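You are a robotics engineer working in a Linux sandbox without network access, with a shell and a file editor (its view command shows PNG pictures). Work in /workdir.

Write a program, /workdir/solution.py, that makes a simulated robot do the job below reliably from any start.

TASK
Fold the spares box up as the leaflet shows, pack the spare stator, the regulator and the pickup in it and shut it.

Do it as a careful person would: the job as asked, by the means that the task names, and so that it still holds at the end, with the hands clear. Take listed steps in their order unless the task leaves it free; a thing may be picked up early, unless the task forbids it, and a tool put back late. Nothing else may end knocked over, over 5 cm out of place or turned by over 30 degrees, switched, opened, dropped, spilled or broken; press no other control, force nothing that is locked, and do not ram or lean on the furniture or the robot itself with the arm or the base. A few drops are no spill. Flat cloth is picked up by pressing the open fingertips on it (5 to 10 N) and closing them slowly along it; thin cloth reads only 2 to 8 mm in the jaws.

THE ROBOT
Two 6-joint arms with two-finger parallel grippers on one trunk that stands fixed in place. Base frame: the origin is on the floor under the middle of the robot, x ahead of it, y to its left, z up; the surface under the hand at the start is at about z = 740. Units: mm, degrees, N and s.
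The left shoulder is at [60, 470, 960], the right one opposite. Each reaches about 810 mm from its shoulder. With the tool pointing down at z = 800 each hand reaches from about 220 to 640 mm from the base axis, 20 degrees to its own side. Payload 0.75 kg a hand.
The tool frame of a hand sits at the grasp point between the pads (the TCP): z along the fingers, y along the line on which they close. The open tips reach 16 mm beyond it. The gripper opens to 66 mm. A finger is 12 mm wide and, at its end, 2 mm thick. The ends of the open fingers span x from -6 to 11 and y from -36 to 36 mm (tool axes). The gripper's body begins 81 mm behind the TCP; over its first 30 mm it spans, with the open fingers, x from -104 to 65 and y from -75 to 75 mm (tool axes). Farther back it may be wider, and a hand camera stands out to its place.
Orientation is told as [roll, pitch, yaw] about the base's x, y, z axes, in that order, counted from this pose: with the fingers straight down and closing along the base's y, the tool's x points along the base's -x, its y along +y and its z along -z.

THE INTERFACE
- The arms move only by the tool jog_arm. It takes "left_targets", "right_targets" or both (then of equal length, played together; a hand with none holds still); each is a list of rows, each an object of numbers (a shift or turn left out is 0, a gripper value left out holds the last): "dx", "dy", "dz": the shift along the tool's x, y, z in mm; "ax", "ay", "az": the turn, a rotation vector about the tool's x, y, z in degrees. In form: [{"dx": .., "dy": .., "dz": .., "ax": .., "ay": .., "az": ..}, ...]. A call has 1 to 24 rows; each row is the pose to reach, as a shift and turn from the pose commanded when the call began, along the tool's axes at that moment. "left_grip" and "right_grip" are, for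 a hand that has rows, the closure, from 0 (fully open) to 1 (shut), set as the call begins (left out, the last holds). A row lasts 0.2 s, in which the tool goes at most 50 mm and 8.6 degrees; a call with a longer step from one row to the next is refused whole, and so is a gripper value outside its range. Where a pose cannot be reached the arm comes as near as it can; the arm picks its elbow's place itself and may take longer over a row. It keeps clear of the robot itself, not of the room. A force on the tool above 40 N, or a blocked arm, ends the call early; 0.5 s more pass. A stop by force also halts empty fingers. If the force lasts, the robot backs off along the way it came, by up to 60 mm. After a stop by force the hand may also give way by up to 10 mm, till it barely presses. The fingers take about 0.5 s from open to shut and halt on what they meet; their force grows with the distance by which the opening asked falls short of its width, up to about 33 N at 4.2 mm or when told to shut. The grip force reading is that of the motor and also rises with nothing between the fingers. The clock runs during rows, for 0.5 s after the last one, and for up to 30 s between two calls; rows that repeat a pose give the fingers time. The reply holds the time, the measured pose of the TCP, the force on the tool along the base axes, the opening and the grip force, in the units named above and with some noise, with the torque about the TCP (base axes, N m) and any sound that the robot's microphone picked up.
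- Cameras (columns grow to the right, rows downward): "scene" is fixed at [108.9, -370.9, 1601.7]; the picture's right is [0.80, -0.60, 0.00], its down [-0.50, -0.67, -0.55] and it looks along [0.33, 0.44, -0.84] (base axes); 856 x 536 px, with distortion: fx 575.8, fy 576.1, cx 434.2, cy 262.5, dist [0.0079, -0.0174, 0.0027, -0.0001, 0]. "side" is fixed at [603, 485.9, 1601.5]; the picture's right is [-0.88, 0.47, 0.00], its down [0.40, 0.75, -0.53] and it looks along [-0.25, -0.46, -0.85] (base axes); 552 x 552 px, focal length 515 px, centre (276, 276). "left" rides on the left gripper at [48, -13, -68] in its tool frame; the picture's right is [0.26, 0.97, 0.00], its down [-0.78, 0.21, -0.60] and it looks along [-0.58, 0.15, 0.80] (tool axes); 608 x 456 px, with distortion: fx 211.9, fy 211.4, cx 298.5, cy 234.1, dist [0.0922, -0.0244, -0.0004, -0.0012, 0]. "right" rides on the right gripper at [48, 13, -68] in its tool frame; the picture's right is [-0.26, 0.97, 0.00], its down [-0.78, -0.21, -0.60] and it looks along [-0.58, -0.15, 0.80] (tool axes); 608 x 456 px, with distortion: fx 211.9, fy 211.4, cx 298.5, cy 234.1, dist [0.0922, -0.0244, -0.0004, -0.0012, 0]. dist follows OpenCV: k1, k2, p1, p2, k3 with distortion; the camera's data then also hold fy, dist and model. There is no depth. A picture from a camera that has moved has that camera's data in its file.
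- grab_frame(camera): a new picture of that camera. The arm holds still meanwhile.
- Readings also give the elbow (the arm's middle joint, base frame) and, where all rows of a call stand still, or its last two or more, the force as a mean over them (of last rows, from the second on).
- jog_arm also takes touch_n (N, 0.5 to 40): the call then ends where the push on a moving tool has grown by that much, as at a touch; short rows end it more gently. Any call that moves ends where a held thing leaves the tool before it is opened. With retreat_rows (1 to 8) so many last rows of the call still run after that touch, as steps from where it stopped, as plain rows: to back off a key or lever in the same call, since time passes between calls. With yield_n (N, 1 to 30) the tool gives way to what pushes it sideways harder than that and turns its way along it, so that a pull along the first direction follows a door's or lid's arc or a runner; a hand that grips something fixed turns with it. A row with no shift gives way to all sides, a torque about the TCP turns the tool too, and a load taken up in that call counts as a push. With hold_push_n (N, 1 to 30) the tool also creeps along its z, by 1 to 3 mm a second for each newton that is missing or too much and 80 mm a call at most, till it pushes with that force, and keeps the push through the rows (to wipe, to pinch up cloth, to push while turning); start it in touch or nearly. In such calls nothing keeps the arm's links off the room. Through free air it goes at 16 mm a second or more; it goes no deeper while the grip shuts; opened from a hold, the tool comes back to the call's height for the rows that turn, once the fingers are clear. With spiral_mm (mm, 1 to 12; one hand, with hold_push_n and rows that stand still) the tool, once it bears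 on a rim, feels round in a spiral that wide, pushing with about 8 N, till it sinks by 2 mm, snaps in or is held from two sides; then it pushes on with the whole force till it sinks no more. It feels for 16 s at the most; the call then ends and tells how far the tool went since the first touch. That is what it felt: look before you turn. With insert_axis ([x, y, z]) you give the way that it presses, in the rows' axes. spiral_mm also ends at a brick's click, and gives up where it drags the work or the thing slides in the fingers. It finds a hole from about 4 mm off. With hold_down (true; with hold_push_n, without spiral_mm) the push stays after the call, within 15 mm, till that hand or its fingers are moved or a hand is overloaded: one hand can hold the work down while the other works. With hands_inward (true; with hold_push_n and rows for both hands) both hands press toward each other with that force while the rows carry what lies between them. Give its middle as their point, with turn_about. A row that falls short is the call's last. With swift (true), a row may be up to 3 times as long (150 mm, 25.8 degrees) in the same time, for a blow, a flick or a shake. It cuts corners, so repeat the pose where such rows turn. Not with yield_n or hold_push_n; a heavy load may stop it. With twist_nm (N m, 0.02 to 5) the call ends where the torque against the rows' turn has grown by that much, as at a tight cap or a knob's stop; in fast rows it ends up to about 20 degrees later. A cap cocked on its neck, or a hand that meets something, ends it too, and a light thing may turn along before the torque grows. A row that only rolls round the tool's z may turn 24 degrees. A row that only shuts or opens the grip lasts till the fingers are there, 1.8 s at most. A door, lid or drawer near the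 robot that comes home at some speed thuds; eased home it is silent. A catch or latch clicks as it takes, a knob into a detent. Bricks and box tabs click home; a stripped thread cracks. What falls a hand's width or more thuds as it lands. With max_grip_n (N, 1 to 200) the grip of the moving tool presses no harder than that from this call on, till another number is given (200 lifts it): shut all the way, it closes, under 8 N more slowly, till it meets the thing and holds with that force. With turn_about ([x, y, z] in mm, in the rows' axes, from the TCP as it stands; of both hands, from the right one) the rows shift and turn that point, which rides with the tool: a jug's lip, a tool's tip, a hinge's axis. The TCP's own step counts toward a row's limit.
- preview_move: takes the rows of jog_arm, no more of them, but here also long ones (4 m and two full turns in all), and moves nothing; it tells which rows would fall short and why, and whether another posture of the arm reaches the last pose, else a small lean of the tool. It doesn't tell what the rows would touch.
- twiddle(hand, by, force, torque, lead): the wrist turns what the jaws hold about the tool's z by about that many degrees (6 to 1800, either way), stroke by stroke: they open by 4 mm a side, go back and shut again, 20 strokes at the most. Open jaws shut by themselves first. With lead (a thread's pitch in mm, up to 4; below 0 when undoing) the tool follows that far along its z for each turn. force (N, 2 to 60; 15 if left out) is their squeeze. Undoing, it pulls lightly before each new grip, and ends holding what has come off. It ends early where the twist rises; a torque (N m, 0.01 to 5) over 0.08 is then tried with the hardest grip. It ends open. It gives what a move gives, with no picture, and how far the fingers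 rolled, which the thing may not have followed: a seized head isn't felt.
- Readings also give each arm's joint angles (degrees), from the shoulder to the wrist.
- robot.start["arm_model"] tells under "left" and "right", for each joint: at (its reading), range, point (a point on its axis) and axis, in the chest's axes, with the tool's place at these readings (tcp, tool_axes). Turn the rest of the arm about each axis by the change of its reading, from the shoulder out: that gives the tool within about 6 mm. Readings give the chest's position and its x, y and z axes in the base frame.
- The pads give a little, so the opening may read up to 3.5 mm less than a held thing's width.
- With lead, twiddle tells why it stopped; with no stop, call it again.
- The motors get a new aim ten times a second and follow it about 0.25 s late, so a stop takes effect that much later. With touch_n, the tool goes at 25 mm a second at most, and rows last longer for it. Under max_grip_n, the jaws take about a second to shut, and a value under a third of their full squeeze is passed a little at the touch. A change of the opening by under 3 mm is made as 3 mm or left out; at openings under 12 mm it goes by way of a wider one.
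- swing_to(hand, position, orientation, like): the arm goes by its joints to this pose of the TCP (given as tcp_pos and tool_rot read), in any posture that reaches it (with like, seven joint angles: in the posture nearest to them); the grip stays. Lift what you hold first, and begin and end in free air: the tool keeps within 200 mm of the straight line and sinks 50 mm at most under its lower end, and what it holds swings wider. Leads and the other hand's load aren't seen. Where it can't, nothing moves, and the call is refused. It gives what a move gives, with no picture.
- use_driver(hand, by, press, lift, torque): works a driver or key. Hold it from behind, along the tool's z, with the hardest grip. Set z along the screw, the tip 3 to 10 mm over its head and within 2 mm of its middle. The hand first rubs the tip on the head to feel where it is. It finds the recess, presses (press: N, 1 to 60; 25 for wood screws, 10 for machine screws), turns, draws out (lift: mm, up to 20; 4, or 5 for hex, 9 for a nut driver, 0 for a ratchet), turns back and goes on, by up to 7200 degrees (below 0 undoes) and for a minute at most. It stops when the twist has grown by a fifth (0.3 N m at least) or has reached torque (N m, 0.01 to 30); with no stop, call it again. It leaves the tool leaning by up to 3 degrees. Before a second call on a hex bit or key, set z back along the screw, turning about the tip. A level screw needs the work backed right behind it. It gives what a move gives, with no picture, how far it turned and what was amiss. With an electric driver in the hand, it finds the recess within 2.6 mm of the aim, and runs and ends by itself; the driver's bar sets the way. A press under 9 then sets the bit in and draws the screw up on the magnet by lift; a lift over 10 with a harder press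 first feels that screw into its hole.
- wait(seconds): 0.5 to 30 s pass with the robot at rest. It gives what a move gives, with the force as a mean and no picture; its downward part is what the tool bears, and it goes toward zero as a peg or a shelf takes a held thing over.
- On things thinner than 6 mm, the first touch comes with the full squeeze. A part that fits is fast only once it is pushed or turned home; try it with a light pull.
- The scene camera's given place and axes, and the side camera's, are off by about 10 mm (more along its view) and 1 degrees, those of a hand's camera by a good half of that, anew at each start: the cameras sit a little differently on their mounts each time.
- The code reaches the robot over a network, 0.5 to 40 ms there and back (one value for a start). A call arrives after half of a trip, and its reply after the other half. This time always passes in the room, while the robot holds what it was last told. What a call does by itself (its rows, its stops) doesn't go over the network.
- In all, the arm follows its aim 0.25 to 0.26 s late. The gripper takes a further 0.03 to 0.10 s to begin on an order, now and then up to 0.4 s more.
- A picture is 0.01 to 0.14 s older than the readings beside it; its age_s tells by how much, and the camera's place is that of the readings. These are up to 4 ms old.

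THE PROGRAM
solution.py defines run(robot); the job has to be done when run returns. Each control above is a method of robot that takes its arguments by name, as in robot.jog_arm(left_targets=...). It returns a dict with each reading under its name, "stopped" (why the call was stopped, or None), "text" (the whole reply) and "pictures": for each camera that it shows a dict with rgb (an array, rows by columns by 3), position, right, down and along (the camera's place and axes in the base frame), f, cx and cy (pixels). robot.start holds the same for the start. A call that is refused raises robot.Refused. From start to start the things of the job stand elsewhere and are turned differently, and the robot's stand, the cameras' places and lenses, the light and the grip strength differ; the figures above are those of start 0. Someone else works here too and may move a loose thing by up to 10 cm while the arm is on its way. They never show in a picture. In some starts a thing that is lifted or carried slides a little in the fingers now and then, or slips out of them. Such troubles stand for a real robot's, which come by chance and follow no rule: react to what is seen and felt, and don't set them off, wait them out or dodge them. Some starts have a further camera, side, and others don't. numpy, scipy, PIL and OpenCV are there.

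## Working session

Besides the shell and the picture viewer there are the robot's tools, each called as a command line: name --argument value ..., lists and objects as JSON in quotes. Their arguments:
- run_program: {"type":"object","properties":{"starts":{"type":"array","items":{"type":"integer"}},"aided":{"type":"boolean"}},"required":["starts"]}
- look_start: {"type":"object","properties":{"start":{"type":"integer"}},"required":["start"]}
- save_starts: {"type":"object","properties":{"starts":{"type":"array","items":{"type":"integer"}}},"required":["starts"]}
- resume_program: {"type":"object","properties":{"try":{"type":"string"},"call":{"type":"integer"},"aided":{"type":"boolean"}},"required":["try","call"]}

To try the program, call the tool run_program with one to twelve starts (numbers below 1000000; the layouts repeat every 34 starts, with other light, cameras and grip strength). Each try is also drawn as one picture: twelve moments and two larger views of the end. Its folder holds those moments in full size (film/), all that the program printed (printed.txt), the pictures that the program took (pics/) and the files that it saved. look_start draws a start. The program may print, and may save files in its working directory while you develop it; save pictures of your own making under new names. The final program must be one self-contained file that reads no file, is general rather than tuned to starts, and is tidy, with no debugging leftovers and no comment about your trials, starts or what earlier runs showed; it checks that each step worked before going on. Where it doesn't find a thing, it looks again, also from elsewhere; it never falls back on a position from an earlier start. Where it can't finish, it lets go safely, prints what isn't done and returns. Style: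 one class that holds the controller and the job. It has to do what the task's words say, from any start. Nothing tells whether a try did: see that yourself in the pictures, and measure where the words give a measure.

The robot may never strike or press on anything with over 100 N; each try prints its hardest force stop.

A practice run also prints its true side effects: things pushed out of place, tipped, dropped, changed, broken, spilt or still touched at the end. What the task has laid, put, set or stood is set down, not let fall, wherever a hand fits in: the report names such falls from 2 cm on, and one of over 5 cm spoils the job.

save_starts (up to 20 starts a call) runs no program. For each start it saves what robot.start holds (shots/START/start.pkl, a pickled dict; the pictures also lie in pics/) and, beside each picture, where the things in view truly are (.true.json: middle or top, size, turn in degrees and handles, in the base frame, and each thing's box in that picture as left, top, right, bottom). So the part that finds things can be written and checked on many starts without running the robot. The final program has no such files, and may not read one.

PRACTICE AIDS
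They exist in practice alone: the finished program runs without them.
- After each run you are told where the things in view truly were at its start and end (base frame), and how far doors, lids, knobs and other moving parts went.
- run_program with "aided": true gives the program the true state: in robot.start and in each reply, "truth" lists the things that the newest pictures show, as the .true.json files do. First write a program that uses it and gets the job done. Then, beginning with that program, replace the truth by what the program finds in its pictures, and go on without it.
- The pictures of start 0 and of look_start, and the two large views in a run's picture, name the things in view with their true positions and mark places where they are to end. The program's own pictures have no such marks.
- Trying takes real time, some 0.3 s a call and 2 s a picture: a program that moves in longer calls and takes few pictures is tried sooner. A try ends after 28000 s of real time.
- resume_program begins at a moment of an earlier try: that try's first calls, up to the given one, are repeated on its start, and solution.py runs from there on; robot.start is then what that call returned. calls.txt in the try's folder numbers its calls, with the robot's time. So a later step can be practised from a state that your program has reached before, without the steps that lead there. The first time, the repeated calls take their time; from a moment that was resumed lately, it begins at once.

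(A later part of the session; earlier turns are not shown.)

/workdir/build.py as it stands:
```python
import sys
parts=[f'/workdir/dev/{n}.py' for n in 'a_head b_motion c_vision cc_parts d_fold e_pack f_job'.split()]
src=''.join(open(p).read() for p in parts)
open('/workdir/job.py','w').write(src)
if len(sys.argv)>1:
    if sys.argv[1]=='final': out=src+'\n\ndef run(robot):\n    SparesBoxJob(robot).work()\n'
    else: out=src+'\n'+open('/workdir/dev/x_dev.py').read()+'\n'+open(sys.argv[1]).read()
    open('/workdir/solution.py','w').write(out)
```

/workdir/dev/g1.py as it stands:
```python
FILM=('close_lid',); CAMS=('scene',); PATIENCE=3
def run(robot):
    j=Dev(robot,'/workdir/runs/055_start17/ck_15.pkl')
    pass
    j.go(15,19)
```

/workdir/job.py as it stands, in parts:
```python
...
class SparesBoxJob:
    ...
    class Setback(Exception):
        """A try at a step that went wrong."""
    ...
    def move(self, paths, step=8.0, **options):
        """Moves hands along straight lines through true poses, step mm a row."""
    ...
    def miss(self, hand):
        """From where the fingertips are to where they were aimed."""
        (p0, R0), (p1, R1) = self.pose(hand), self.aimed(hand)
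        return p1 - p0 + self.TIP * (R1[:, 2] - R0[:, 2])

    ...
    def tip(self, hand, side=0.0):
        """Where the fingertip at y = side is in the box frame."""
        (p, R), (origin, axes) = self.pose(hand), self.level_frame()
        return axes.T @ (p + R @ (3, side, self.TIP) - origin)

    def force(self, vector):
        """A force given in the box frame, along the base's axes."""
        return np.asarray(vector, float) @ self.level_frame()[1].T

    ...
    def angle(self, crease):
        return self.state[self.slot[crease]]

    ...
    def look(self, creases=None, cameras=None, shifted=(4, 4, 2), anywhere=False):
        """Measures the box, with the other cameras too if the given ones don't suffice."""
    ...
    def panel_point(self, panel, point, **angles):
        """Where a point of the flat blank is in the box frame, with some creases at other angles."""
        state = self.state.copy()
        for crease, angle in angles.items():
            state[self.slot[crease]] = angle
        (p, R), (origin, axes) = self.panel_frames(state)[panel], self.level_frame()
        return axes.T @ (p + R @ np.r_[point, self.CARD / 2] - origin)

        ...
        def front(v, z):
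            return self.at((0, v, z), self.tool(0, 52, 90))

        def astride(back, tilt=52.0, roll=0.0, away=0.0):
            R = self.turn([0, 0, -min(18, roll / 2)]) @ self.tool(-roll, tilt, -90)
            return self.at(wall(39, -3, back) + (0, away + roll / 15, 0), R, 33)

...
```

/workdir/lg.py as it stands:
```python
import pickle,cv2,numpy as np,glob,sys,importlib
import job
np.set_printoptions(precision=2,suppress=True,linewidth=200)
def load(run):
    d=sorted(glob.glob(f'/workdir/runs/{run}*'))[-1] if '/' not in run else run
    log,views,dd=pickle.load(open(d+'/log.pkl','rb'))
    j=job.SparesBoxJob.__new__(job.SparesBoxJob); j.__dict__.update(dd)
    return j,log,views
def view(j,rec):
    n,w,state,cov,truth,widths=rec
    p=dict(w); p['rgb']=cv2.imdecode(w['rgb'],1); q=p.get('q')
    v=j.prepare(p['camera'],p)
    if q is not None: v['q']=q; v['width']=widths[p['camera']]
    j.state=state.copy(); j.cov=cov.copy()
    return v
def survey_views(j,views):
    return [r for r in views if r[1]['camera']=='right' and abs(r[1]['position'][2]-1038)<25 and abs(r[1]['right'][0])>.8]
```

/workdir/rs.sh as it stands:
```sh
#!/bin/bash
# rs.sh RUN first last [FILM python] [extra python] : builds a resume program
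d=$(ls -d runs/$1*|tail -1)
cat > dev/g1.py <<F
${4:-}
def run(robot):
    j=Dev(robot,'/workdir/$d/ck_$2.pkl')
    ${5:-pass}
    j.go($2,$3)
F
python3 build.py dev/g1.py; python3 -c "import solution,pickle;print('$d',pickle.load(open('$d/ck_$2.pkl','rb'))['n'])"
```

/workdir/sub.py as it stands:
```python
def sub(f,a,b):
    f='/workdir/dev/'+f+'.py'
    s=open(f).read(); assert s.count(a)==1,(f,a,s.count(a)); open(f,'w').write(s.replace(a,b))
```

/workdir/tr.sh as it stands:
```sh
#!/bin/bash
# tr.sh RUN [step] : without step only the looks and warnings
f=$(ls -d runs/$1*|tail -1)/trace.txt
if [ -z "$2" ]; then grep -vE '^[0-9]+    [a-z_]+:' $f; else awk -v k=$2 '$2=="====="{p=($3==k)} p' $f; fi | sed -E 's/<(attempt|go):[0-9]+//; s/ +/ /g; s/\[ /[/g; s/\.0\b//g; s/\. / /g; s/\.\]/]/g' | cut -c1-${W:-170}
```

run_program --starts '[0,1,2,3,5,7,9,11]' --aided true

```text
start 0: the program ran to its end; ended at 728 s after 487 calls; force stops 3, the hardest at 43 N; side effects: kit box is still touched; kit box inner is still touched; picture: runs/057_start0/film.png
truly, at the start (base frame, mm): spares box middle [370.0, 78.0, 741.0], turned 12.0 degrees; spare stator middle [426.0, -232.0, 753.0], turned 127.0 degrees; spares box inside top [370.0, 80.0, 743.0], turned 12.0 degrees; regulator middle [302.0, -238.0, 751.0], turned -168.0 degrees; pickup middle [546.0, -205.0, 750.0], turned -178.0 degrees; spares box left side middle [251.0, 53.0, 741.0], turned to 0.0 degrees (shut 90.0, open 0.0); spares box left back ear middle [230.0, 152.0, 741.0], turned to 0.0 degrees (shut 90.0, open 0.0); spares box inner wall middle [404.0, -78.0, 741.0], turned to -0.0 degrees (shut 90.0, open 0.0); spares box left front ear middle [273.0, -47.0, 741.0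], turned to -0.0 degrees (shut 90.0, open 0.0); spares box back wall middle [349.0, 178.0, 741.0], turned to -0.0 degrees (shut 90.0, open 0.0); spares box front wall middle [392.0, -22.0, 741.0], turned to -0.0 degrees (shut 90.0, open 0.0); spares box wall top middle [398.0, -50.0, 741.0], turned to -0.0 degrees (shut 90.0, open 0.0); spares box left lid wing middle [219.0, 253.0, 741.0], turned to 0.0 degrees (shut 90.0, open 0.0); spares box right side middle [490.0, 104.0, 741.0], turned to 0.0 degrees (shut 90.0, open 0.0); spares box lid middle [329.0, 273.0, 741.0], turned to 0.0 degrees (shut 90.0, open 0.0); spares box right back ear middle [468.0, 204.0, 741.0], turned to 0.0 degrees (shut 90.0, open 0.0)
truly, at the end (base frame, mm): spares box middle [382.0, 29.0, 741.0], turned -3.0 degrees; spare stator middle [431.0, -213.0, 753.0], turned 127.0 degrees; spares box inside top [382.0, 30.0, 743.0], turned -3.0 degrees; regulator middle [302.0, -238.0, 751.0], turned -168.0 degrees; pickup middle [572.0, -263.0, 750.0], turned 180.0 degrees; spares box inner wall middle [378.0, -31.0, 792.0], turned to 14.9 degrees (shut 90.0, open 0.0); spares box wall top middle [377.0, -60.0, 791.0], turned to 92.3 degrees (shut 90.0, open 0.0); spares box back wall middle [387.0, 131.0, 742.0], turned to 0.1 degrees (shut 90.0, open 0.0); spares box front wall middle [377.0, -55.0, 766.0], turned to 72.4 degrees (shut 90.0, open 0.0); spares box right back ear middle [454.0, 99.0, 767.0], turned to 88.3 degrees (shut 90.0, open 0.0); spares box left back ear middle [318.0, 106.0, 767.0], turned to 88.6 degrees (shut 90.0, open 0.0); spares box left front ear middle [310.0, -32.0, 767.0], turned to 106.5 degrees (shut 90.0, open 0.0); spares box right front ear middle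 [446.0, -40.0, 767.0], turned to 106.1 degrees (shut 90.0, open 0.0); spares box right side middle [478.0, 23.0, 767.0], turned to 89.9 degrees (shut 90.0, open 0.0); spares box left side middle [285.0, 34.0, 767.0], turned to 89.9 degrees (shut 90.0, open 0.0); spares box lid middle [393.0, 228.0, 742.0], turned to -0.1 degrees (shut 90.0, open 0.0)
truly, parts that move: spares box left side turns from 90 (shut) to 0 (open) degrees: 0 at the start, 0 to 160 on the way, 89.9 at the end; spares box left back ear turns from 90 (shut) to 0 (open) degrees: 0 at the start, -74.3 to 163.5 on the way, 88.6 at the end; spares box inner wall turns from 90 (shut) to 0 (open) degrees: -0 at the start, -0 to 26.6 on the way, 14.9 at the end; spares box left front ear turns from 90 (shut) to 0 (open) degrees: -0 at the start, -74.4 to 162.8 on the way, 106.5 at the end; spares box back wall turns from 90 (shut) to 0 (open) degrees: -0 at the start, -4 to 1.2 on the way, 0.1 at the end; spares box front wall turns from 90 (shut) to 0 (open) degrees: -0 at the start, -4.5 to 91.8 on the way, 72.4 at the end; spares box wall top turns from 90 (shut) to 0 (open) degrees: -0 at the start, -0.6 to 93.8 on the way, 92.3 at the end; spares box left lid wing turns from 90 (shut) to 0 (open) degrees: 0 at the start, 0 to 1 on the way, 0.8 at the end
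Trying to move the stator out of the way: the jaws missed the stator.
Trying to roll the front wall over and lock it: the inner wall doesn't pass the ears.
Trying to roll the front wall over and lock it: stopped in row 5 (right hand): the force on the tool passed its limit at 40 N (the readings are from after the stop); the commanded pose is now the measured one.
Trying to roll the front wall over and lock it: stopped in row 5 (right hand): the force on the tool passed its limit at 41 N (the readings are from after the stop); the commanded pose is now the measured one.
Trying to roll the front wall over and lock it: stopped in row 2 (right hand): the force on the tool passed its limit at 43 N (the readings are from after the stop); the commanded pose is now the measured one.
GAVE UP 11 enough 487

start 1: the program ran to its end; ended at 1335 s after 934 calls; force stops 1, the hardest at 40 N; side effects: none; picture: runs/057_start1/film.png
truly, at the start (base frame, mm): spares box middle [404.0, 87.0, 741.0], turned 31.0 degrees; spare stator middle [602.0, -245.0, 753.0], turned 18.0 degrees; spares box inside top [403.0, 88.0, 743.0], turned 31.0 degrees; regulator middle [363.0, -229.0, 751.0], turned 75.0 degrees; pickup middle [431.0, -190.0, 750.0], turned -82.0 degrees; spares box left side middle [299.0, 24.0, 741.0], turned to 0.0 degrees (shut 90.0, open 0.0); spares box left back ear middle [247.0, 111.0, 741.0], turned to 0.0 degrees (shut 90.0, open 0.0); spares box left front ear middle [353.0, -64.0, 741.0], turned to -0.0 degrees (shut 90.0, open 0.0); spares box back wall middle [351.0, 174.0, 741.0], turned to -0.0 degrees (shut 90.0, open 0.0); spares box front wall middle [457.0, -1.0, 741.0], turned to -0.0 degrees (shut 90.0, open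 0.0); spares box wall top middle [472.0, -25.0, 741.0], turned to -0.0 degrees (shut 90.0, open 0.0); spares box left lid wing middle [204.0, 203.0, 741.0], turned to 0.0 degrees (shut 90.0, open 0.0); spares box inner wall middle [486.0, -50.0, 741.0], turned to -0.0 degrees (shut 90.0, open 0.0); spares box lid middle [301.0, 257.0, 741.0], turned to -0.0 degrees (shut 90.0, open 0.0); nozzle middle [460.0, -645.0, 764.0], turned 90.0 degrees; nozzle cap middle [376.0, -654.0, 757.0], turned 93.0 degrees
truly, at the end (base frame, mm): spares box middle [398.0, -108.0, 741.0], turned 4.0 degrees; spare stator middle [360.0, -112.0, 756.0], turned 21.0 degrees; spares box inside top [398.0, -107.0, 743.0], turned 4.0 degrees; regulator middle [446.0, -91.0, 754.0], turned 94.0 degrees; pickup middle [445.0, -146.0, 753.0], turned 3.0 degrees; spares box wall top middle [403.0, -182.0, 793.0], turned to 79.5 degrees (shut 90.0, open 0.0); spares box front wall middle [403.0, -185.0, 767.0], turned to 89.5 degrees (shut 90.0, open 0.0); spares box inner wall middle [403.0, -178.0, 769.0], turned to 99.5 degrees (shut 90.0, open 0.0); spares box left side middle [302.0, -114.0, 767.0], turned to 89.2 degrees (shut 90.0, open 0.0); spares box lid flap middle [394.0, -43.0, 940.0], turned to -7.5 degrees (shut 90.0, open 0.0); spares box left lid wing middle [301.0, -46.0, 848.0], turned to 85.7 degrees (shut 90.0, open 0.0); spares box lid middle [393.0, -20.0, 850.0], turned to 54.4 degrees (shut 90.0, open 0.0); spares box right side middle [495.0, -102.0, 767.0], turned to 89.2 degrees (shut 90.0, open 0.0); spares box right lid wing middle [486.0, -34.0, 848.0], turned to 88.0 degrees (shut 90.0, open 0.0); spares box left back ear middle [325.0, -39.0, 767.0], turned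 to 88.3 degrees (shut 90.0, open 0.0); spares box back wall middle [392.0, -16.0, 762.0], turned to 51.8 degrees (shut 90.0, open 0.0)
truly, parts that move: spares box left side turns from 90 (shut) to 0 (open) degrees: 0 at the start, 0 to 159.5 on the way, 89.2 at the end; spares box left back ear turns from 90 (shut) to 0 (open) degrees: 0 at the start, -73.1 to 163.6 on the way, 88.3 at the end; spares box left front ear turns from 90 (shut) to 0 (open) degrees: -0 at the start, -73.2 to 162.8 on the way, 89.6 at the end; spares box back wall turns from 90 (shut) to 0 (open) degrees: -0 at the start, -4.2 to 90.5 on the way, 51.8 at the end; spares box front wall turns from 90 (shut) to 0 (open) degrees: -0 at the start, -4.3 to 91.7 on the way, 89.5 at the end; spares box wall top turns from 90 (shut) to 0 (open) degrees: -0 at the start, -0.5 to 97.3 on the way, 79.5 at the end; spares box left lid wing turns from 90 (shut) to 0 (open) degrees: 0 at the start, 0 to 166.1 on the way, 85.7 at the end; spares box inner wall turns from 90 (shut) to 0 (open) degrees: -0 at the start, -0 to 109.5 on the way, 99.5 at the end
Trying to raise the far side: the box doesn't follow the hand.
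Trying to turn the ears in: stopped in row 1 (left hand): the force on the tool passed its limit at 40 N (the readings are from after the stop); the commanded pose is now the measured one.
Trying to shut the box: the lid isn't down.
Trying to shut the box: the lid isn't down.
Trying to shut the box: the lid isn't down.
GAVE UP 19 enough 934

start 2: the program ran to its end; ended at 1279 s after 921 calls; force stops 0; side effects: none; picture: runs/057_start2/film.png
truly, at the start (base frame, mm): spares box middle [358.0, 72.0, 741.0], turned -13.0 degrees; spare stator middle [469.0, -204.0, 753.0], turned 8.0 degrees; spares box inside top [359.0, 74.0, 743.0], turned -13.0 degrees; regulator middle [348.0, -162.0, 751.0], turned -26.0 degrees; pickup middle [269.0, -272.0, 750.0], turned 32.0 degrees; spares box left side middle [239.0, 100.0, 741.0], turned to 0.0 degrees (shut 90.0, open 0.0); spares box left front ear middle [216.0, 0.0, 741.0], turned to -0.0 degrees (shut 90.0, open 0.0); spares box front wall middle [335.0, -27.0, 741.0], turned to -0.0 degrees (shut 90.0, open 0.0); spares box wall top middle [329.0, -56.0, 741.0], turned to -0.0 degrees (shut 90.0, open 0.0); spares box left back ear middle [262.0, 199.0, 741.0], turned to 0.0 degrees (shut 90.0, open 0.0); spares box back wall middle [381.0, 172.0, 741.0], turned to -0.0 degrees (shut 90.0, open 0.0); spares box inner wall middle [322.0, -83.0, 741.0], turned to -0.0 degrees (shut 90.0, open 0.0); spares box right side middle [477.0, 45.0, 741.0], turned to 0.0 degrees (shut 90.0, open 0.0); spares box right front ear middle [454.0, -55.0, 741.0], turned to -0.0 degrees (shut 90.0, open 0.0); spares box left lid wing middle [295.0, 295.0, 741.0], turned to 0.0 degrees (shut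 90.0, open 0.0); spares box right back ear middle [500.0, 144.0, 741.0], turned to 0.0 degrees (shut 90.0, open 0.0)
truly, at the end (base frame, mm): spares box middle [391.0, -90.0, 741.0], turned 3.0 degrees; spares box wall top middle [395.0, -164.0, 793.0], turned to 79.1 degrees (shut 90.0, open 0.0); spares box lid flap middle [395.0, -155.0, 778.0], turned to 89.3 degrees (shut 90.0, open 0.0); spares box front wall middle [396.0, -167.0, 767.0], turned to 89.5 degrees (shut 90.0, open 0.0); spares box inner wall middle [395.0, -160.0, 769.0], turned to 99.9 degrees (shut 90.0, open 0.0); spares box lid middle [391.0, -83.0, 796.0], turned to 89.9 degrees (shut 90.0, open 0.0); spares box left lid wing middle [298.0, -92.0, 777.0], turned to 87.9 degrees (shut 90.0, open 0.0); spares box left side middle [295.0, -96.0, 767.0], turned to 89.5 degrees (shut 90.0, open 0.0); spares box right lid wing middle [484.0, -82.0, 777.0], turned to 88.1 degrees (shut 90.0, open 0.0); spares box right side middle [488.0, -85.0, 767.0], turned to 89.6 degrees (shut 90.0, open 0.0); spares box back wall middle [387.0, -12.0, 767.0], turned to 87.3 degrees (shut 90.0, open 0.0); leaflet middle [660.0, 110.0, 873.0], turned -86.0 degrees; nozzle middle [410.0, -645.0, 764.0], turned 90.0 degrees; nozzle cap middle [326.0, -654.0, 757.0], turned 93.0 degrees; primer bottle middle [495.0, -675.0, 785.0], turned -90.0 degrees; nozzle middle [410.0, -695.0, 764.0], turned 90.0 degrees
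truly, parts that move: spares box left side turns from 90 (shut) to 0 (open) degrees: 0 at the start, 0 to 159.9 on the way, 89.5 at the end; spares box left front ear turns from 90 (shut) to 0 (open) degrees: -0 at the start, -74.4 to 164.4 on the way, 89.6 at the end; spares box front wall turns from 90 (shut) to 0 (open) degrees: -0 at the start, -2.3 to 91.6 on the way, 89.5 at the end; spares box wall top turns from 90 (shut) to 0 (open) degrees: -0 at the start, -0.3 to 97.3 on the way, 79.1 at the end; spares box left back ear turns from 90 (shut) to 0 (open) degrees: 0 at the start, -74.3 to 172 on the way, 96.2 at the end; spares box back wall turns from 90 (shut) to 0 (open) degrees: -0 at the start, -3.8 to 90.5 on the way, 87.3 at the end; spares box inner wall turns from 90 (shut) to 0 (open) degrees: -0 at the start, -0 to 110.2 on the way, 99.9 at the end; spares box right side turns from 90 (shut) to 0 (open) degrees: 0 at the start, 0 to 159.8 on the way, 89.6 at the end
Trying to shut the box: the lid isn't down.
DONE 921

start 3: the program ran to its end; ended at 1462 s after 1005 calls; force stops 1, the hardest at 40 N; side effects: none; picture: runs/057_start3/film.png
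truly, at the start (base frame, mm): spares box middle [406.0, 130.0, 741.0], turned 35.0 degrees; spare stator middle [509.0, -146.0, 753.0], turned -3.0 degrees; spares box inside top [405.0, 131.0, 743.0], turned 35.0 degrees; regulator middle [347.0, -235.0, 751.0], turned -127.0 degrees; pickup middle [326.0, -104.0, 750.0], turned 15.0 degrees; spares box front wall middle [464.0, 46.0, 741.0], turned to -0.0 degrees (shut 90.0, open 0.0); spares box back wall middle [348.0, 214.0, 741.0], turned to -0.0 degrees (shut 90.0, open 0.0); spares box left side middle [306.0, 60.0, 741.0], turned to 0.0 degrees (shut 90.0, open 0.0); spares box wall top middle [481.0, 22.0, 741.0], turned to -0.0 degrees (shut 90.0, open 0.0); spares box right side middle [507.0, 199.0, 741.0], turned to 0.0 degrees (shut 90.0, open 0.0); spares box left front ear middle [364.0, -24.0, 741.0], turned to -0.0 degrees (shut 90.0, open 0.0); spares box left back ear middle [248.0, 144.0, 741.0], turned to 0.0 degrees (shut 90.0, open 0.0); spares box inner wall middle [497.0, -2.0, 741.0], turned to -0.0 degrees (shut 90.0, open 0.0); spares box right front ear middle [565.0, 115.0, 741.0], turned to -0.0 degrees (shut 90.0, open 0.0); spares box right back ear middle [449.0, 283.0, 741.0], turned to 0.0 degrees (shut 90.0, open 0.0); spares box lid middle [293.0, 294.0, 741.0], turned to -0.0 degrees (shut 90.0, open 0.0)
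truly, at the end (base frame, mm): spares box middle [390.0, -81.0, 741.0], turned 3.0 degrees; spare stator middle [349.0, -83.0, 756.0], turned 0.0 degrees; spares box inside top [390.0, -79.0, 743.0], turned 3.0 degrees; regulator middle [434.0, -66.0, 754.0], turned -86.0 degrees; pickup middle [436.0, -121.0, 753.0], turned 3.0 degrees; spares box wall top middle [393.0, -154.0, 793.0], turned to 80.2 degrees (shut 90.0, open 0.0); spares box front wall middle [393.0, -157.0, 767.0], turned to 89.5 degrees (shut 90.0, open 0.0); spares box inner wall middle [393.0, -150.0, 769.0], turned to 98.9 degrees (shut 90.0, open 0.0); spares box left side middle [293.0, -85.0, 767.0], turned to 90.0 degrees (shut 90.0, open 0.0); spares box lid flap middle [387.0, -18.0, 939.0], turned to 4.3 degrees (shut 90.0, open 0.0); spares box left lid wing middle [294.0, -15.0, 849.0], turned to 87.4 degrees (shut 90.0, open 0.0); spares box lid middle [386.0, 8.0, 851.0], turned to 53.6 degrees (shut 90.0, open 0.0); spares box right side middle [487.0, -76.0, 767.0], turned to 89.2 degrees (shut 90.0, open 0.0); spares box right lid wing middle [479.0, -7.0, 849.0], turned to 87.5 degrees (shut 90.0, open 0.0); spares box left back ear middle [319.0, -10.0, 767.0], turned to 89.4 degrees (shut 90.0, open 0.0); spares box back wall middle [386.0, 12.0, 762.0], turned to 51.7 degrees (shut 90.0, open 0.0)
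truly, parts that move: spares box front wall turns from 90 (shut) to 0 (open) degrees: -0 at the start, -2.2 to 90.8 on the way, 89.5 at the end; spares box back wall turns from 90 (shut) to 0 (open) degrees: -0 at the start, -3.6 to 90.6 on the way, 51.7 at the end; spares box left side turns from 90 (shut) to 0 (open) degrees: 0 at the start, 0 to 162.2 on the way, 90 at the end; spares box wall top turns from 90 (shut) to 0 (open) degrees: -0 at the start, -0.8 to 98.6 on the way, 80.2 at the end; spares box right side turns from 90 (shut) to 0 (open) degrees: 0 at the start, 0 to 156.8 on the way, 89.2 at the end; spares box left front ear turns from 90 (shut) to 0 (open) degrees: -0 at the start, -78.9 to 164 on the way, 89.6 at the end; spares box left back ear turns from 90 (shut) to 0 (open) degrees: 0 at the start, -78.9 to 163.9 on the way, 89.4 at the end; spares box inner wall turns from 90 (shut) to 0 (open) degrees: -0 at the start, -0 to 111.5 on the way, 98.9 at the end
Trying to turn the ears in: stopped in row 6 (left hand): the force on the tool passed its limit at 40 N (the readings are from after the stop); the commanded pose is now the measured one.
Trying to shut the box: the lid isn't down.
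Trying to shut the box: the lid isn't down.
Trying to shut the box: the lid isn't down.
Trying to shut the box: the lid isn't down.
GAVE UP 19 enough 1005

start 5: the program ran to its end; ended at 1439 s after 986 calls; force stops 0; side effects: none; picture: runs/057_start5/film.png
truly, at the start (base frame, mm): spares box middle [319.0, 71.0, 741.0], turned 8.0 degrees; spare stator middle [540.0, -284.0, 753.0], turned 108.0 degrees; spares box inside top [318.0, 73.0, 743.0], turned 8.0 degrees; regulator middle [420.0, -217.0, 751.0], turned -24.0 degrees; pickup middle [379.0, -342.0, 750.0], turned 74.0 degrees; spares box inner wall middle [340.0, -87.0, 741.0], turned to -0.0 degrees (shut 90.0, open 0.0); spares box front wall middle [332.0, -31.0, 741.0], turned to -0.0 degrees (shut 90.0, open 0.0); spares box wall top middle [336.0, -59.0, 741.0], turned to -0.0 degrees (shut 90.0, open 0.0); spares box left front ear middle [211.0, -47.0, 741.0], turned to -0.0 degrees (shut 90.0, open 0.0); spares box left side middle [198.0, 55.0, 741.0], turned to -0.0 degrees (shut 90.0, open 0.0); spares box back wall middle [305.0, 172.0, 741.0], turned to -0.0 degrees (shut 90.0, open 0.0); spares box right front ear middle [453.0, -15.0, 741.0], turned to -0.0 degrees (shut 90.0, open 0.0); spares box right side middle [440.0, 87.0, 741.0], turned to 0.0 degrees (shut 90.0, open 0.0); spares box left back ear middle [184.0, 156.0, 741.0], turned to 0.0 degrees (shut 90.0, open 0.0); spares box right back ear middle [426.0, 188.0, 741.0], turned to 0.0 degrees (shut 90.0, open 0.0); spares box lid middle [292.0, 268.0, 741.0], turned to 0.0 degrees (shut 90.0, open 0.0)
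truly, at the end (base frame, mm): spares box middle [394.0, -87.0, 741.0], turned 3.0 degrees; spare stator middle [353.0, -85.0, 756.0], turned 110.0 degrees; spares box inside top [394.0, -85.0, 743.0], turned 3.0 degrees; regulator middle [438.0, -68.0, 754.0], turned -87.0 degrees; pickup middle [441.0, -124.0, 753.0], turned 2.0 degrees; spares box wall top middle [398.0, -160.0, 793.0], turned to 81.1 degrees (shut 90.0, open 0.0); spares box front wall middle [398.0, -164.0, 767.0], turned to 89.5 degrees (shut 90.0, open 0.0); spares box inner wall middle [398.0, -157.0, 768.0], turned to 98.0 degrees (shut 90.0, open 0.0); spares box left side middle [298.0, -92.0, 767.0], turned to 89.8 degrees (shut 90.0, open 0.0); spares box lid flap middle [391.0, -19.0, 940.0], turned to -7.5 degrees (shut 90.0, open 0.0); spares box left lid wing middle [298.0, -22.0, 849.0], turned to 87.4 degrees (shut 90.0, open 0.0); spares box right side middle [491.0, -82.0, 767.0], turned to 89.4 degrees (shut 90.0, open 0.0); spares box lid middle [389.0, 2.0, 851.0], turned to 53.6 degrees (shut 90.0, open 0.0); spares box right lid wing middle [483.0, -12.0, 849.0], turned to 87.3 degrees (shut 90.0, open 0.0); spares box left back ear middle [322.0, -17.0, 767.0], turned to 89.0 degrees (shut 90.0, open 0.0); spares box back wall middle [389.0, 5.0, 762.0], turned to 51.6 degrees (shut 90.0, open 0.0)
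truly, parts that move: spares box inner wall turns from 90 (shut) to 0 (open) degrees: -0 at the start, -0 to 111 on the way, 98 at the end; spares box front wall turns from 90 (shut) to 0 (open) degrees: -0 at the start, -2.4 to 90.6 on the way, 89.5 at the end; spares box wall top turns from 90 (shut) to 0 (open) degrees: -0 at the start, -0.5 to 97.7 on the way, 81.1 at the end; spares box left front ear turns from 90 (shut) to 0 (open) degrees: -0 at the start, -78.8 to 163.6 on the way, 89.6 at the end; spares box left side turns from 90 (shut) to 0 (open) degrees: -0 at the start, -0 to 162.1 on the way, 89.8 at the end; spares box back wall turns from 90 (shut) to 0 (open) degrees: -0 at the start, -3.3 to 90.5 on the way, 51.6 at the end; spares box right front ear turns from 90 (shut) to 0 (open) degrees: -0 at the start, -75.5 to 162.6 on the way, 89.6 at the end; spares box right side turns from 90 (shut) to 0 (open) degrees: 0 at the start, 0 to 160.3 on the way, 89.4 at the end
Trying to shut the box: the lid isn't down.
Trying to shut the box: the lid isn't down.
Trying to shut the box: the lid isn't down.
Trying to shut the box: the lid isn't down.
Trying to shut the box: the lid isn't down.
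GAVE UP 19 shut the box 986

start 7: the program ran to its end; ended at 1068 s after 774 calls; force stops 4, the hardest at 48 N; side effects: kit box roll is still touched; kit regulator was dropped, not set down; regulator was let fall 5 cm into its place; picture: runs/057_start7/film.png
truly, at the start (base frame, mm): spares box middle [334.0, 145.0, 741.0], turned -15.0 degrees; spare stator middle [537.0, -98.0, 753.0], turned 32.0 degrees; spares box inside top [334.0, 146.0, 743.0], turned -15.0 degrees; regulator middle [285.0, -112.0, 751.0], turned 88.0 degrees; pickup middle [372.0, -123.0, 750.0], turned -140.0 degrees; spares box front wall middle [308.0, 46.0, 741.0], turned to -0.0 degrees (shut 90.0, open 0.0); spares box back wall middle [359.0, 244.0, 741.0], turned to -0.0 degrees (shut 90.0, open 0.0); spares box left side middle [215.0, 175.0, 741.0], turned to 0.0 degrees (shut 90.0, open 0.0); spares box right side middle [452.0, 114.0, 741.0], turned to 0.0 degrees (shut 90.0, open 0.0); spares box wall top middle [301.0, 18.0, 741.0], turned to -0.0 degrees (shut 90.0, open 0.0); spares box inner wall middle [294.0, -10.0, 741.0], turned to -0.0 degrees (shut 90.0, open 0.0); spares box left front ear middle [190.0, 76.0, 741.0], turned to -0.0 degrees (shut 90.0, open 0.0); spares box right front ear middle [426.0, 15.0, 741.0], turned to -0.0 degrees (shut 90.0, open 0.0); spares box left back ear middle [241.0, 274.0, 741.0], turned to 0.0 degrees (shut 90.0, open 0.0); spares box right back ear middle [477.0, 213.0, 741.0], turned to 0.0 degrees (shut 90.0, open 0.0); spares box lid middle [384.0, 338.0, 741.0], turned to 0.0 degrees (shut 90.0, open 0.0)
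truly, at the end (base frame, mm): spares box middle [386.0, -86.0, 741.0], turned 2.0 degrees; spare stator middle [347.0, -86.0, 756.0], turned 36.0 degrees; spares box inside top [386.0, -84.0, 743.0], turned 2.0 degrees; regulator middle [450.0, -120.0, 754.0], turned 91.0 degrees; pickup middle [370.0, -266.0, 750.0], turned -140.0 degrees; spares box right side middle [482.0, -83.0, 767.0], turned to 89.8 degrees (shut 90.0, open 0.0); spares box wall top middle [388.0, -160.0, 792.0], turned to 94.1 degrees (shut 90.0, open 0.0); spares box inner wall middle [388.0, -156.0, 767.0], turned to 85.1 degrees (shut 90.0, open 0.0); spares box front wall middle [388.0, -163.0, 767.0], turned to 89.5 degrees (shut 90.0, open 0.0); spares box right back ear middle [451.0, -10.0, 767.0], turned to 88.6 degrees (shut 90.0, open 0.0); spares box right lid wing middle [475.0, 38.0, 845.0], turned to 87.6 degrees (shut 90.0, open 0.0); spares box back wall middle [382.0, 13.0, 754.0], turned to 30.3 degrees (shut 90.0, open 0.0); spares box left side middle [289.0, -89.0, 767.0], turned to 89.8 degrees (shut 90.0, open 0.0); spares box left back ear middle [315.0, -14.0, 767.0], turned to 88.5 degrees (shut 90.0, open 0.0); spares box lid middle [381.0, 53.0, 836.0], turned to 44.4 degrees (shut 90.0, open 0.0); spares box lid flap middle [381.0, 53.0, 915.0], turned to 78.4 degrees (shut 90.0, open 0.0)
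truly, parts that move: spares box front wall turns from 90 (shut) to 0 (open) degrees: -0 at the start, -4.6 to 91.3 on the way, 89.5 at the end; spares box back wall turns from 90 (shut) to 0 (open) degrees: -0 at the start, -3.5 to 75.9 on the way, 30.3 at the end; spares box left side turns from 90 (shut) to 0 (open) degrees: 0 at the start, 0 to 159.5 on the way, 89.8 at the end; spares box right side turns from 90 (shut) to 0 (open) degrees: 0 at the start, 0 to 160.1 on the way, 89.8 at the end; spares box wall top turns from 90 (shut) to 0 (open) degrees: -0 at the start, -0.6 to 98.4 on the way, 94.1 at the end; spares box inner wall turns from 90 (shut) to 0 (open) degrees: -0 at the start, -0 to 109 on the way, 85.1 at the end; spares box left front ear turns from 90 (shut) to 0 (open) degrees: -0 at the start, -73 to 162.6 on the way, 89.6 at the end; spares box right front ear turns from 90 (shut) to 0 (open) degrees: -0 at the start, -74.2 to 162.9 on the way, 89.6 at the end
Trying to turn the ears in: stopped in row 3 (left hand): the force on the tool passed its limit at 40 N (the readings are from after the stop); the commanded pose is now the measured one.
Trying to pack the regulator: stopped in row 9 (right hand): the held thing left the tool; the commanded pose is now the measured one.
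Trying to pack the regulator: stopped in row 3 (right hand): the force on the tool passed its limit at 48 N (the readings are from after the stop); the commanded pose is now the measured one.
Trying to pack the regulator: stopped in row 2 (right hand): the force on the tool passed its limit at 42 N (the readings are from after the stop); the commanded pose is now the measured one.
Trying to pack the regulator: stopped in row 2 (right hand): the force on the tool passed its limit at 41 N (the readings are from after the stop); the commanded pose is now the measured one.
GAVE UP 17 enough 774

start 9: the program ran to its end; ended at 1421 s after 1044 calls; force stops 0; side effects: none; picture: runs/057_start9/film.png
truly, at the start (base frame, mm): spares box middle [437.0, 87.0, 741.0], turned -6.0 degrees; spare stator middle [597.0, -215.0, 753.0], turned -112.0 degrees; spares box inside top [437.0, 88.0, 743.0], turned -6.0 degrees; regulator middle [446.0, -191.0, 751.0], turned -145.0 degrees; pickup middle [283.0, -268.0, 750.0], turned -61.0 degrees; spares box left front ear middle [305.0, -3.0, 741.0], turned to -0.0 degrees (shut 90.0, open 0.0); spares box left side middle [315.0, 99.0, 741.0], turned to 0.0 degrees (shut 90.0, open 0.0); spares box front wall middle [426.0, -15.0, 741.0], turned to -0.0 degrees (shut 90.0, open 0.0); spares box wall top middle [423.0, -44.0, 741.0], turned to -0.0 degrees (shut 90.0, open 0.0); spares box left back ear middle [326.0, 200.0, 741.0], turned to 0.0 degrees (shut 90.0, open 0.0); spares box inner wall middle [420.0, -72.0, 741.0], turned to -0.0 degrees (shut 90.0, open 0.0); spares box back wall middle [447.0, 189.0, 741.0], turned to -0.0 degrees (shut 90.0, open 0.0); spares box left lid wing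 middle [346.0, 300.0, 741.0], turned to 0.0 degrees (shut 90.0, open 0.0); spares box right front ear middle [548.0, -28.0, 741.0], turned to -0.0 degrees (shut 90.0, open 0.0); spares box right side middle [558.0, 74.0, 741.0], turned to 0.0 degrees (shut 90.0, open 0.0); spares box lid middle [457.0, 285.0, 741.0], turned to 0.0 degrees (shut 90.0, open 0.0)
truly, at the end (base frame, mm): spares box middle [388.0, -68.0, 741.0], turned -2.0 degrees; spares box inside top [388.0, -67.0, 743.0], turned -2.0 degrees; spares box wall top middle [386.0, -142.0, 793.0], turned to 79.1 degrees (shut 90.0, open 0.0); spares box front wall middle [385.0, -145.0, 767.0], turned to 89.5 degrees (shut 90.0, open 0.0); spares box lid flap middle [386.0, -134.0, 777.0], turned to 89.0 degrees (shut 90.0, open 0.0); spares box inner wall middle [386.0, -138.0, 769.0], turned to 100.0 degrees (shut 90.0, open 0.0); spares box lid middle [388.0, -61.0, 795.0], turned to 90.4 degrees (shut 90.0, open 0.0); spares box left lid wing middle [295.0, -62.0, 776.0], turned to 87.9 degrees (shut 90.0, open 0.0); spares box left side middle [291.0, -66.0, 767.0], turned to 89.6 degrees (shut 90.0, open 0.0); spares box right lid wing middle [480.0, -68.0, 776.0], turned to 88.9 degrees (shut 90.0, open 0.0); spares box right side middle [484.0, -71.0, 767.0], turned to 89.6 degrees (shut 90.0, open 0.0); spares box back wall middle [390.0, 9.0, 767.0], turned to 87.3 degrees (shut 90.0, open 0.0); leaflet middle [705.0, 152.0, 873.0], turned -88.0 degrees; nozzle cap middle [376.0, -654.0, 757.0], turned 93.0 degrees; nozzle cap middle [310.0, -654.0, 757.0], turned 90.0 degrees; nozzle middle [460.0, -645.0, 764.0], turned 90.0 degrees
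truly, parts that move: spares box left front ear turns from 90 (shut) to 0 (open) degrees: -0 at the start, -78.9 to 163.7 on the way, 89.6 at the end; spares box left side turns from 90 (shut) to 0 (open) degrees: 0 at the start, 0 to 162.3 on the way, 89.6 at the end; spares box front wall turns from 90 (shut) to 0 (open) degrees: -0 at the start, -2.8 to 90.9 on the way, 89.5 at the end; spares box wall top turns from 90 (shut) to 0 (open) degrees: -0 at the start, -0.5 to 98 on the way, 79.1 at the end; spares box left back ear turns from 90 (shut) to 0 (open) degrees: 0 at the start, -78.9 to 166 on the way, 90 at the end; spares box inner wall turns from 90 (shut) to 0 (open) degrees: -0 at the start, -0.1 to 110.8 on the way, 100 at the end; spares box back wall turns from 90 (shut) to 0 (open) degrees: -0 at the start, -2.8 to 90.5 on the way, 87.3 at the end; spares box left lid wing turns from 90 (shut) to 0 (open) degrees: 0 at the start, 0 to 167.6 on the way, 87.9 at the end
Trying to turn the ears in: the box doesn't follow the hand.
Trying to turn the ears in: the box doesn't follow the hand.
Trying to raise the back wall: the back wall stays flat.
Trying to raise the back wall: a pose was out of reach.
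DONE 1044

start 11: the program ran to its end; ended at 1326 s after 949 calls; force stops 0; side effects: none; picture: runs/057_start11/film.png
truly, at the start (base frame, mm): spares box middle [296.0, 103.0, 741.0], turned 24.0 degrees; spare stator middle [420.0, -254.0, 753.0], turned 58.0 degrees; spares box inside top [295.0, 105.0, 743.0], turned 24.0 degrees; regulator middle [300.0, -158.0, 751.0], turned -111.0 degrees; pickup middle [383.0, -144.0, 750.0], turned 157.0 degrees; spares box right side middle [407.0, 153.0, 741.0], turned to 0.0 degrees (shut 90.0, open 0.0); spares box front wall middle [337.0, 10.0, 741.0], turned to -0.0 degrees (shut 90.0, open 0.0); spares box right front ear middle [449.0, 60.0, 741.0], turned to -0.0 degrees (shut 90.0, open 0.0); spares box wall top middle [349.0, -16.0, 741.0], turned to -0.0 degrees (shut 90.0, open 0.0); spares box back wall middle [254.0, 197.0, 741.0], turned to -0.0 degrees (shut 90.0, open 0.0); spares box inner wall middle [361.0, -42.0, 741.0], turned to -0.0 degrees (shut 90.0, open 0.0); spares box right back ear middle [365.0, 246.0, 741.0], turned to 0.0 degrees (shut 90.0, open 0.0); spares box left side middle [184.0, 53.0, 741.0], turned to 0.0 degrees (shut 90.0, open 0.0); spares box left front ear middle [226.0, -40.0, 741.0], turned to -0.0 degrees (shut 90.0, open 0.0); leaflet middle [612.0, 139.0, 873.0], turned -87.0 degrees; spares box left back ear middle [143.0, 146.0, 741.0], turned to 0.0 degrees (shut 90.0, open 0.0)
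truly, at the end (base frame, mm): spares box middle [394.0, -98.0, 741.0], turned 2.0 degrees; spares box inside top [394.0, -96.0, 743.0], turned 2.0 degrees; spares box wall top middle [396.0, -172.0, 793.0], turned to 78.1 degrees (shut 90.0, open 0.0); spares box front wall middle [396.0, -175.0, 767.0], turned to 89.6 degrees (shut 90.0, open 0.0); spares box inner wall middle [396.0, -168.0, 769.0], turned to 100.9 degrees (shut 90.0, open 0.0); spares box lid flap middle [396.0, -163.0, 768.0], turned to 86.5 degrees (shut 90.0, open 0.0); spares box lid middle [394.0, -91.0, 791.0], turned to 93.4 degrees (shut 90.0, open 0.0); spares box left lid wing middle [301.0, -97.0, 771.0], turned to 87.9 degrees (shut 90.0, open 0.0); spares box left side middle [297.0, -101.0, 767.0], turned to 89.7 degrees (shut 90.0, open 0.0); spares box right lid wing middle [487.0, -91.0, 771.0], turned to 88.0 degrees (shut 90.0, open 0.0); spares box right side middle [491.0, -95.0, 767.0], turned to 89.7 degrees (shut 90.0, open 0.0); leaflet middle [623.0, 139.0, 873.0], turned -88.0 degrees; spares box back wall middle [392.0, -21.0, 767.0], turned to 88.0 degrees (shut 90.0, open 0.0); nozzle middle [360.0, -645.0, 764.0], turned 90.0 degrees; primer bottle middle [445.0, -675.0, 785.0], turned -90.0 degrees; nozzle cap middle [210.0, -654.0, 757.0], turned 90.0 degrees
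truly, parts that move: spares box right side turns from 90 (shut) to 0 (open) degrees: 0 at the start, 0 to 158 on the way, 89.7 at the end; spares box front wall turns from 90 (shut) to 0 (open) degrees: -0 at the start, -4.8 to 91.6 on the way, 89.6 at the end; spares box right front ear turns from 90 (shut) to 0 (open) degrees: -0 at the start, -65.2 to 162.5 on the way, 89.6 at the end; spares box wall top turns from 90 (shut) to 0 (open) degrees: -0 at the start, -0.5 to 95.3 on the way, 78.1 at the end; spares box back wall turns from 90 (shut) to 0 (open) degrees: -0 at the start, -3.1 to 90.5 on the way, 88 at the end; spares box inner wall turns from 90 (shut) to 0 (open) degrees: -0 at the start, -0 to 109.5 on the way, 100.9 at the end; spares box right back ear turns from 90 (shut) to 0 (open) degrees: 0 at the start, -65.2 to 165.2 on the way, 89.7 at the end; spares box left side turns from 90 (shut) to 0 (open) degrees: 0 at the start, 0 to 159.6 on the way, 89.7 at the end
Trying to raise the far side: the box doesn't follow the hand.
Trying to raise the far side: the box doesn't follow the hand.
Trying to shut the box: the lid isn't down.
DONE 949
```

```bash
cd /workdir; for s in 1 3 5 2 11 9; do echo "-- $s"; W=130 ./tr.sh 057_start$s/ 19 2>/dev/null| awk '/LETGO/{exit} {print}' | grep -E "L |:139[5679]" | head -9; done; ls -d runs/057*
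```

```text
-- 1
-- 3
-- 5
-- 2
-- 11
-- 9
runs/057_start0
runs/057_start1
runs/057_start11
runs/057_start2
runs/057_start3
runs/057_start5
runs/057_start7
runs/057_start9
```

```bash
cd /workdir && sed -i 's|f=$(ls -d runs/$1\*.tail -1)/trace.txt|f=$( [ -d runs/$1 ] \&\& echo runs/$1 \|\| ls -d runs/$1*\|tail -1)/trace.txt|' tr.sh && sed -i 's|^d=.*|d=$( [ -d runs/$1 ] \&\& echo runs/$1 \|\| ls -d runs/$1*\|tail -1)|' rs.sh && sed -i "s|d=sorted(glob.glob(f'/workdir/runs/{run}\*'))\[-1\] if '/' not in run else run|d=(glob.glob(f'/workdir/runs/{run}') or sorted(glob.glob(f'/workdir/runs/{run}*')))[-1]|" lg.py; for s in 1 3 5 2 11 9; do echo "-- $s"; W=120 ./tr.sh 057_start$s 19 | awk '/LETGO/{exit} {print}' | grep -E "L |:139[569]" | tail -n +2| sed 's/<shut:[0-9]*//' | awk '!/1399/ || n++==3'; done
```

```text
-- 1
782 L close_lid:1393 4 230 0.42 [396.3 -90.9 0.1] [396, -86] 1 lid=69/64 back=89/90
783 close_lid:1395 r tip [-1.4 -66.3 68.5] miss [1.3 6.3 5 ] F [-3 -4 -0] w 0
784 close_lid:1396 l tip [-1.8 45 63.8] miss [1.7 6 -10 ] F [-3 9 10] w 66
784 close_lid:1396 r tip [-0.1 -68.3 56.8] miss [0 6.2 5.2] F [0 -3 -2] w 0
789 close_lid:1399 l tip [1.5 44.1 51.5] miss [-1.6 4.4 -6 ] F [-2 8 14] w 66
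806 L shut:1549 4 396 0.46 [402 -99.1 0.1] [402, -94] 1 back=53/48 lid=43/48
-- 3
785 L close_lid:1393 4 220 0.41 [398.3 -83.8 -0.6] [395, -81] 0 lid=67/63 back=90/90
786 close_lid:1395 r tip [-1.6 -65.7 70.6] miss [1.7 5.7 3.6] F [-3 -4 0] w 0
787 close_lid:1396 l tip [-3.1 45.9 63.1] miss [3 5.2 -9.4] F [-5 9 9] w 65.4
787 close_lid:1396 r tip [0.8 -68.1 58.3] miss [-0.7 6.1 3.7] F [1 -2 -1] w 0
792 close_lid:1399 l tip [-3.3 43.4 51.9] miss [3.3 5.2 -6.3] F [-4 8 17] w 65.1
809 L shut:1549 4 509 0.52 [401.3 -90.4 -1.3] [398, -89] -1 back=63/51 lid=33/50
-- 5
726 L close_lid:1393 4 205 0.43 [390.6 -82.2 2.1] [387, -80] 3 lid=67/63 back=90/90
727 close_lid:1395 r tip [-1.8 -64.9 70.6] miss [1.8 4.8 4.5] F [-3 -4 -1] w 0
728 close_lid:1396 l tip [-2.3 45.1 62.8] miss [2.2 6 -9.1] F [-4 8 7] w 65.4
728 close_lid:1396 r tip [-1 -67.3 57.8] miss [1 5.2 4.1] F [-1 -2 -0] w 0
733 close_lid:1399 l tip [-3.2 42.9 51.9] miss [3.1 5.7 -6.4] F [-4 7 16] w 65.3
750 L shut:1549 4 273 0.46 [391.6 -88.9 1.8] [389, -87] 2 back=68/51 lid=27/50
-- 2
840 L close_lid:1393 4 208 0.46 [392.4 -81.6 1.3] [391, -82] 1 lid=65/66 back=90/90
841 close_lid:1395 r tip [2.4 -63.8 80.6] miss [-2.5 3.9 -2 ] F [-3 -3 3] w 0
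842 close_lid:1396 l tip [-3 51.2 51.9] miss [2.8 -0.2 1.9] F [-3 5 2] w 65.6
842 close_lid:1396 r tip [2.1 -64.7 63.1] miss [-2.2 2.8 -1.1] F [-2 -2 2] w 0
847 close_lid:1399 l tip [-2.7 47.7 45.1] miss [2.5 0.8 0.5] F [-3 6 13] w 65.6
864 L shut:1549 4 208 0.46 [392 -81.4 1 ] [391, -84] 1 back=89/87 lid=79/90
-- 11
853 L close_lid:1393 4 162 0.42 [392.4 -90 0.9] [394, -95] 0 lid=70/64 back=87/90
854 close_lid:1395 r tip [0.1 -65.1 73.1] miss [-0.2 5.3 3.7] F [-2 -4 -1] w 0
855 close_lid:1396 l tip [0.6 45 62.9] miss [-0.7 6.1 -9.1] F [-2 6 7] w 66
855 close_lid:1396 r tip [2.4 -67.6 59.7] miss [-2.4 5.8 2.4] F [-2 -1 -1] w 0
860 close_lid:1399 l tip [-1 43.4 52 ] miss [0.9 5.2 -6.5] F [-4 6 15] w 66
877 L shut:1549 4 302 0.59 [395.3 -97.1 0.3] [397, -103] 0 back=64/51 lid=33/49
-- 9
1020 L close_lid:1393 4 332 0.57 [389.1 -70.9 -2.2] [387, -67] -1 lid=66/66 back=89/90
1021 close_lid:1395 r tip [2.6 -62.6 78.3] miss [-2.6 2.6 0.9] F [-2 -3 2] w 0
1022 close_lid:1396 l tip [-4.2 50.5 53.4] miss [4.1 0.5 0.4] F [-3 5 2] w 65.9
1022 close_lid:1396 r tip [2.9 -63.1 61.7] miss [-2.9 1.1 0.3] F [1 -2 2] w 0
1027 close_lid:1399 l tip [-3.4 47 46.7] miss [3.3 1.6 -1.2] F [-5 8 15] w 65.5
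1044 L shut:1549 4 298 0.52 [389.5 -71.7 -2.5] [388, -68] -2 back=88/87 lid=91/90
```

```bash
cd /workdir && python3 - <<'E'
from sub import sub
sub('e_pack','''        self.move({"right": [front(-95, 35), front(-100, 74)]}, free=True)
        self.state[[self.slot["back"], self.slot["lid"]]] = 90, 65
        self.look({"lid": (50, 85), "back": (75, 90)})
        height = np.clip(self.panel_point("flap", (0, 313.3))[2] + 2, 64, 90)
        self.move({"right": [front(-95, height), front(-60, height)]}, step=5)
        self.move({"left": [astride(88, 24)], "right": [front(-62, 62)]}, step=2, push={"left": self.force((0, -2, -1))})
        self.move({"right": [front(-100, 70)]})
''','''        before = self.tip("left", 33)
        self.move({"right": [front(-98, 35), front(-104, 93)]}, free=True)
        self.state[self.slot["place"][:2]] += self.force((0, (self.tip("left", 33) - before)[1], 0))[:2]
        self.move({"right": [front(-56, 93)]}, step=5, push={"right": self.force((0, 1, 0))})
        self.move({"left": [astride(88, 24)], "right": [front(-58, 64)]}, step=2,
                  push={"left": self.force((0, -2, -1)), "right": self.force((0, 1, 0))})
        if self.miss("left")[2] < -7:
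            raise self.Setback("the flap doesn't go in")
        self.move({"right": [front(-100, 70)]})
''')
sub('f_job','''return self.angle("back") > 80 and self.angle("back") + self.angle("lid") > 172''','''return self.angle("back") > 75 and self.angle("back") + self.angle("lid") > 158''')
E
for s in 1 3 7; do echo "-- $s"; W=170 ./tr.sh 057_start$s | grep -B1 -A0 -E "#" | grep -v ">>" | cut -c1-120 | head -3; n=$(grep -m1 "stops so far" runs/057_start$s/trace.txt | cut -d' ' -f1); grep -B9 -m1 "stops so far" runs/057_start$s/trace.txt | sed -E 's/ +/ /g' | cut -c1-150 | head -9; done
```

```text
-- 1
353 L fold_ear:1066<turn_in:1471 2 229 0.7 [347.5 17.3 -1.6] [348, 21] -1 front ear+=-35/-34 side+=86/86
357 # ['stops so far: 1, the hardest at 40 N', 'stopped in row 1 (left hand): the force on the tool passed its limit at 
--
335 L turn_in:1472<attempt:1583 4 521 0.63 [348.6 19.2 -1.9] [348.0, 23.0] -1.0 back ear+=97/90 side+=87/86
335 ===== 9 turn the ears in ('front ear+',) 466.7 31:42
344 L hold:940<turn_in:1465 2 348 0.65 [347.9 18.8 -2. ] [347.0, 22.0] -1.0 
345 touch_down:915<hold:941 l tip [ -0.3 150.2 15.1] miss [ 0.4 -0.2 0.7] F [0. 0. 2.] w 66.0
346 touch_down:918<hold:941 l tip [ -2.2 151.8 6.2] miss [ 2.4 -1.8 1.5] F [-0. 3. 6.] w 65.8
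347 bear:928<hold:942 l tip [ -2.3 151.3 6. ] miss [0.2 0.5 0.2] F [ 2. -4. 17.] w 65.5
348 bear:928<turn_in:1470 l tip [ -2.1 151.2 5.9] miss [-0.1 0.1 0.1] F [ 2. -3. 24.] w 65.5
353 L fold_ear:1066<turn_in:1471 2 229 0.7 [347.5 17.3 -1.6] [348.0, 21.0] -1.0 front ear+=-35/-34 side+=86/86
354 fold_ear:1068<turn_in:1471 r tip [ 126.4 -104.2 40.9] miss [-3.9 -3.5 -3.5] F [-1. 0. 1.] w 35.8
-- 3
396 ===== 10 turn the ears in ('front ear-',) 559.1 33:06
399 # ['stops so far: 1, the hardest at 40 N', 'stopped in row 6 (left hand): the force on the tool passed its limit at 
--
379 bear:928<turn_in:1470 l tip [ -0.7 149.1 7.1] miss [-0.1 0.4 -0.1] F [-2. 2. 25.] w 66.0
384 L fold_ear:1066<turn_in:1471 2 221 0.7 [345.4 15.6 -1.4] [342.0, 18.0] -1.0 front ear+=-33/-32 side+=85/85
385 fold_ear:1068<turn_in:1471 r tip [ 122.4 -106.9 38.6] miss [-0.4 -1.5 -1.5] F [1. 0. 2.] w 36.0
389 fold_ear:1071<turn_in:1471 r tip [ 85.5 -30.3 38.7] miss [ 4.8 -2.5 1.4] F [-5. -6. 0.] w 1.9
390 fold_ear:1072<turn_in:1471 r tip [ 54.5 -70.6 42.5] miss [ 5. -2.5 1.4] F [ 3. 5. -3.] w 1.9
392 fold_ear:1074<turn_in:1471 r tip [ 59.9 -73. 95.5] miss [-0.4 -0.2 -1.7] F [ 0. -0. -3.] w 36.0
396 L turn_in:1472<attempt:1583 4 577 0.65 [346.9 16.1 -1. ] [344.0, 18.0] -1.0 front ear+=86/86 side+=86/86
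396 ===== 10 turn the ears in ('front ear-',) 559.1 33:06
398 bear:928<drag:947 l tip [ -0.8 149.4 6.9] miss [-0. 0.2 -0. ] F [-2. 1. 16.] w 66.0
-- 7
314 ===== 10 turn the ears in ('front ear-',) 467.6 30:44
317 # ['stops so far: 1, the hardest at 40 N', 'stopped in row 3 (left hand): the force on the tool passed its limit at 
--
297 bear:928<turn_in:1470 l tip [ -0.7 151. 5.4] miss [ 0.1 0.1 -0. ] F [ 1. -0. 17.] w 65.6
302 L fold_ear:1066<turn_in:1471 2 204 0.68 [350.3 16.2 -3.8] [349.0, 11.0] -4.0 front ear+=-35/-35 side+=86/86
303 fold_ear:1068<turn_in:1471 r tip [ 124.8 -104.7 38.5] miss [-1.8 -2.9 -1.4] F [0. 0. 1.] w 36.0
307 fold_ear:1071<turn_in:1471 r tip [ 86.1 -32.9 38.2] miss [4.2 0. 1.8] F [-6. -8. 1.] w 2.0
308 fold_ear:1072<turn_in:1471 r tip [ 56.2 -72.1 41.2] miss [ 3.3 -1.1 2.6] F [ 4. 6. -3.] w 1.7
310 fold_ear:1074<turn_in:1471 r tip [ 57.6 -72.4 93.6] miss [ 1.9 -0.8 0.3] F [-0. -0. -2.] w 35.7
314 L turn_in:1472<attempt:1583 4 610 0.64 [351.7 16.3 -3. ] [350.0, 10.0] -4.0 front ear+=87/86 side+=87/86
314 ===== 10 turn the ears in ('front ear-',) 467.6 30:44
316 bear:928<drag:947 l tip [ -1.5 151. 5.4] miss [-0. 0.1 -0.3] F [ 4. -1. 12.] w 65.6
```

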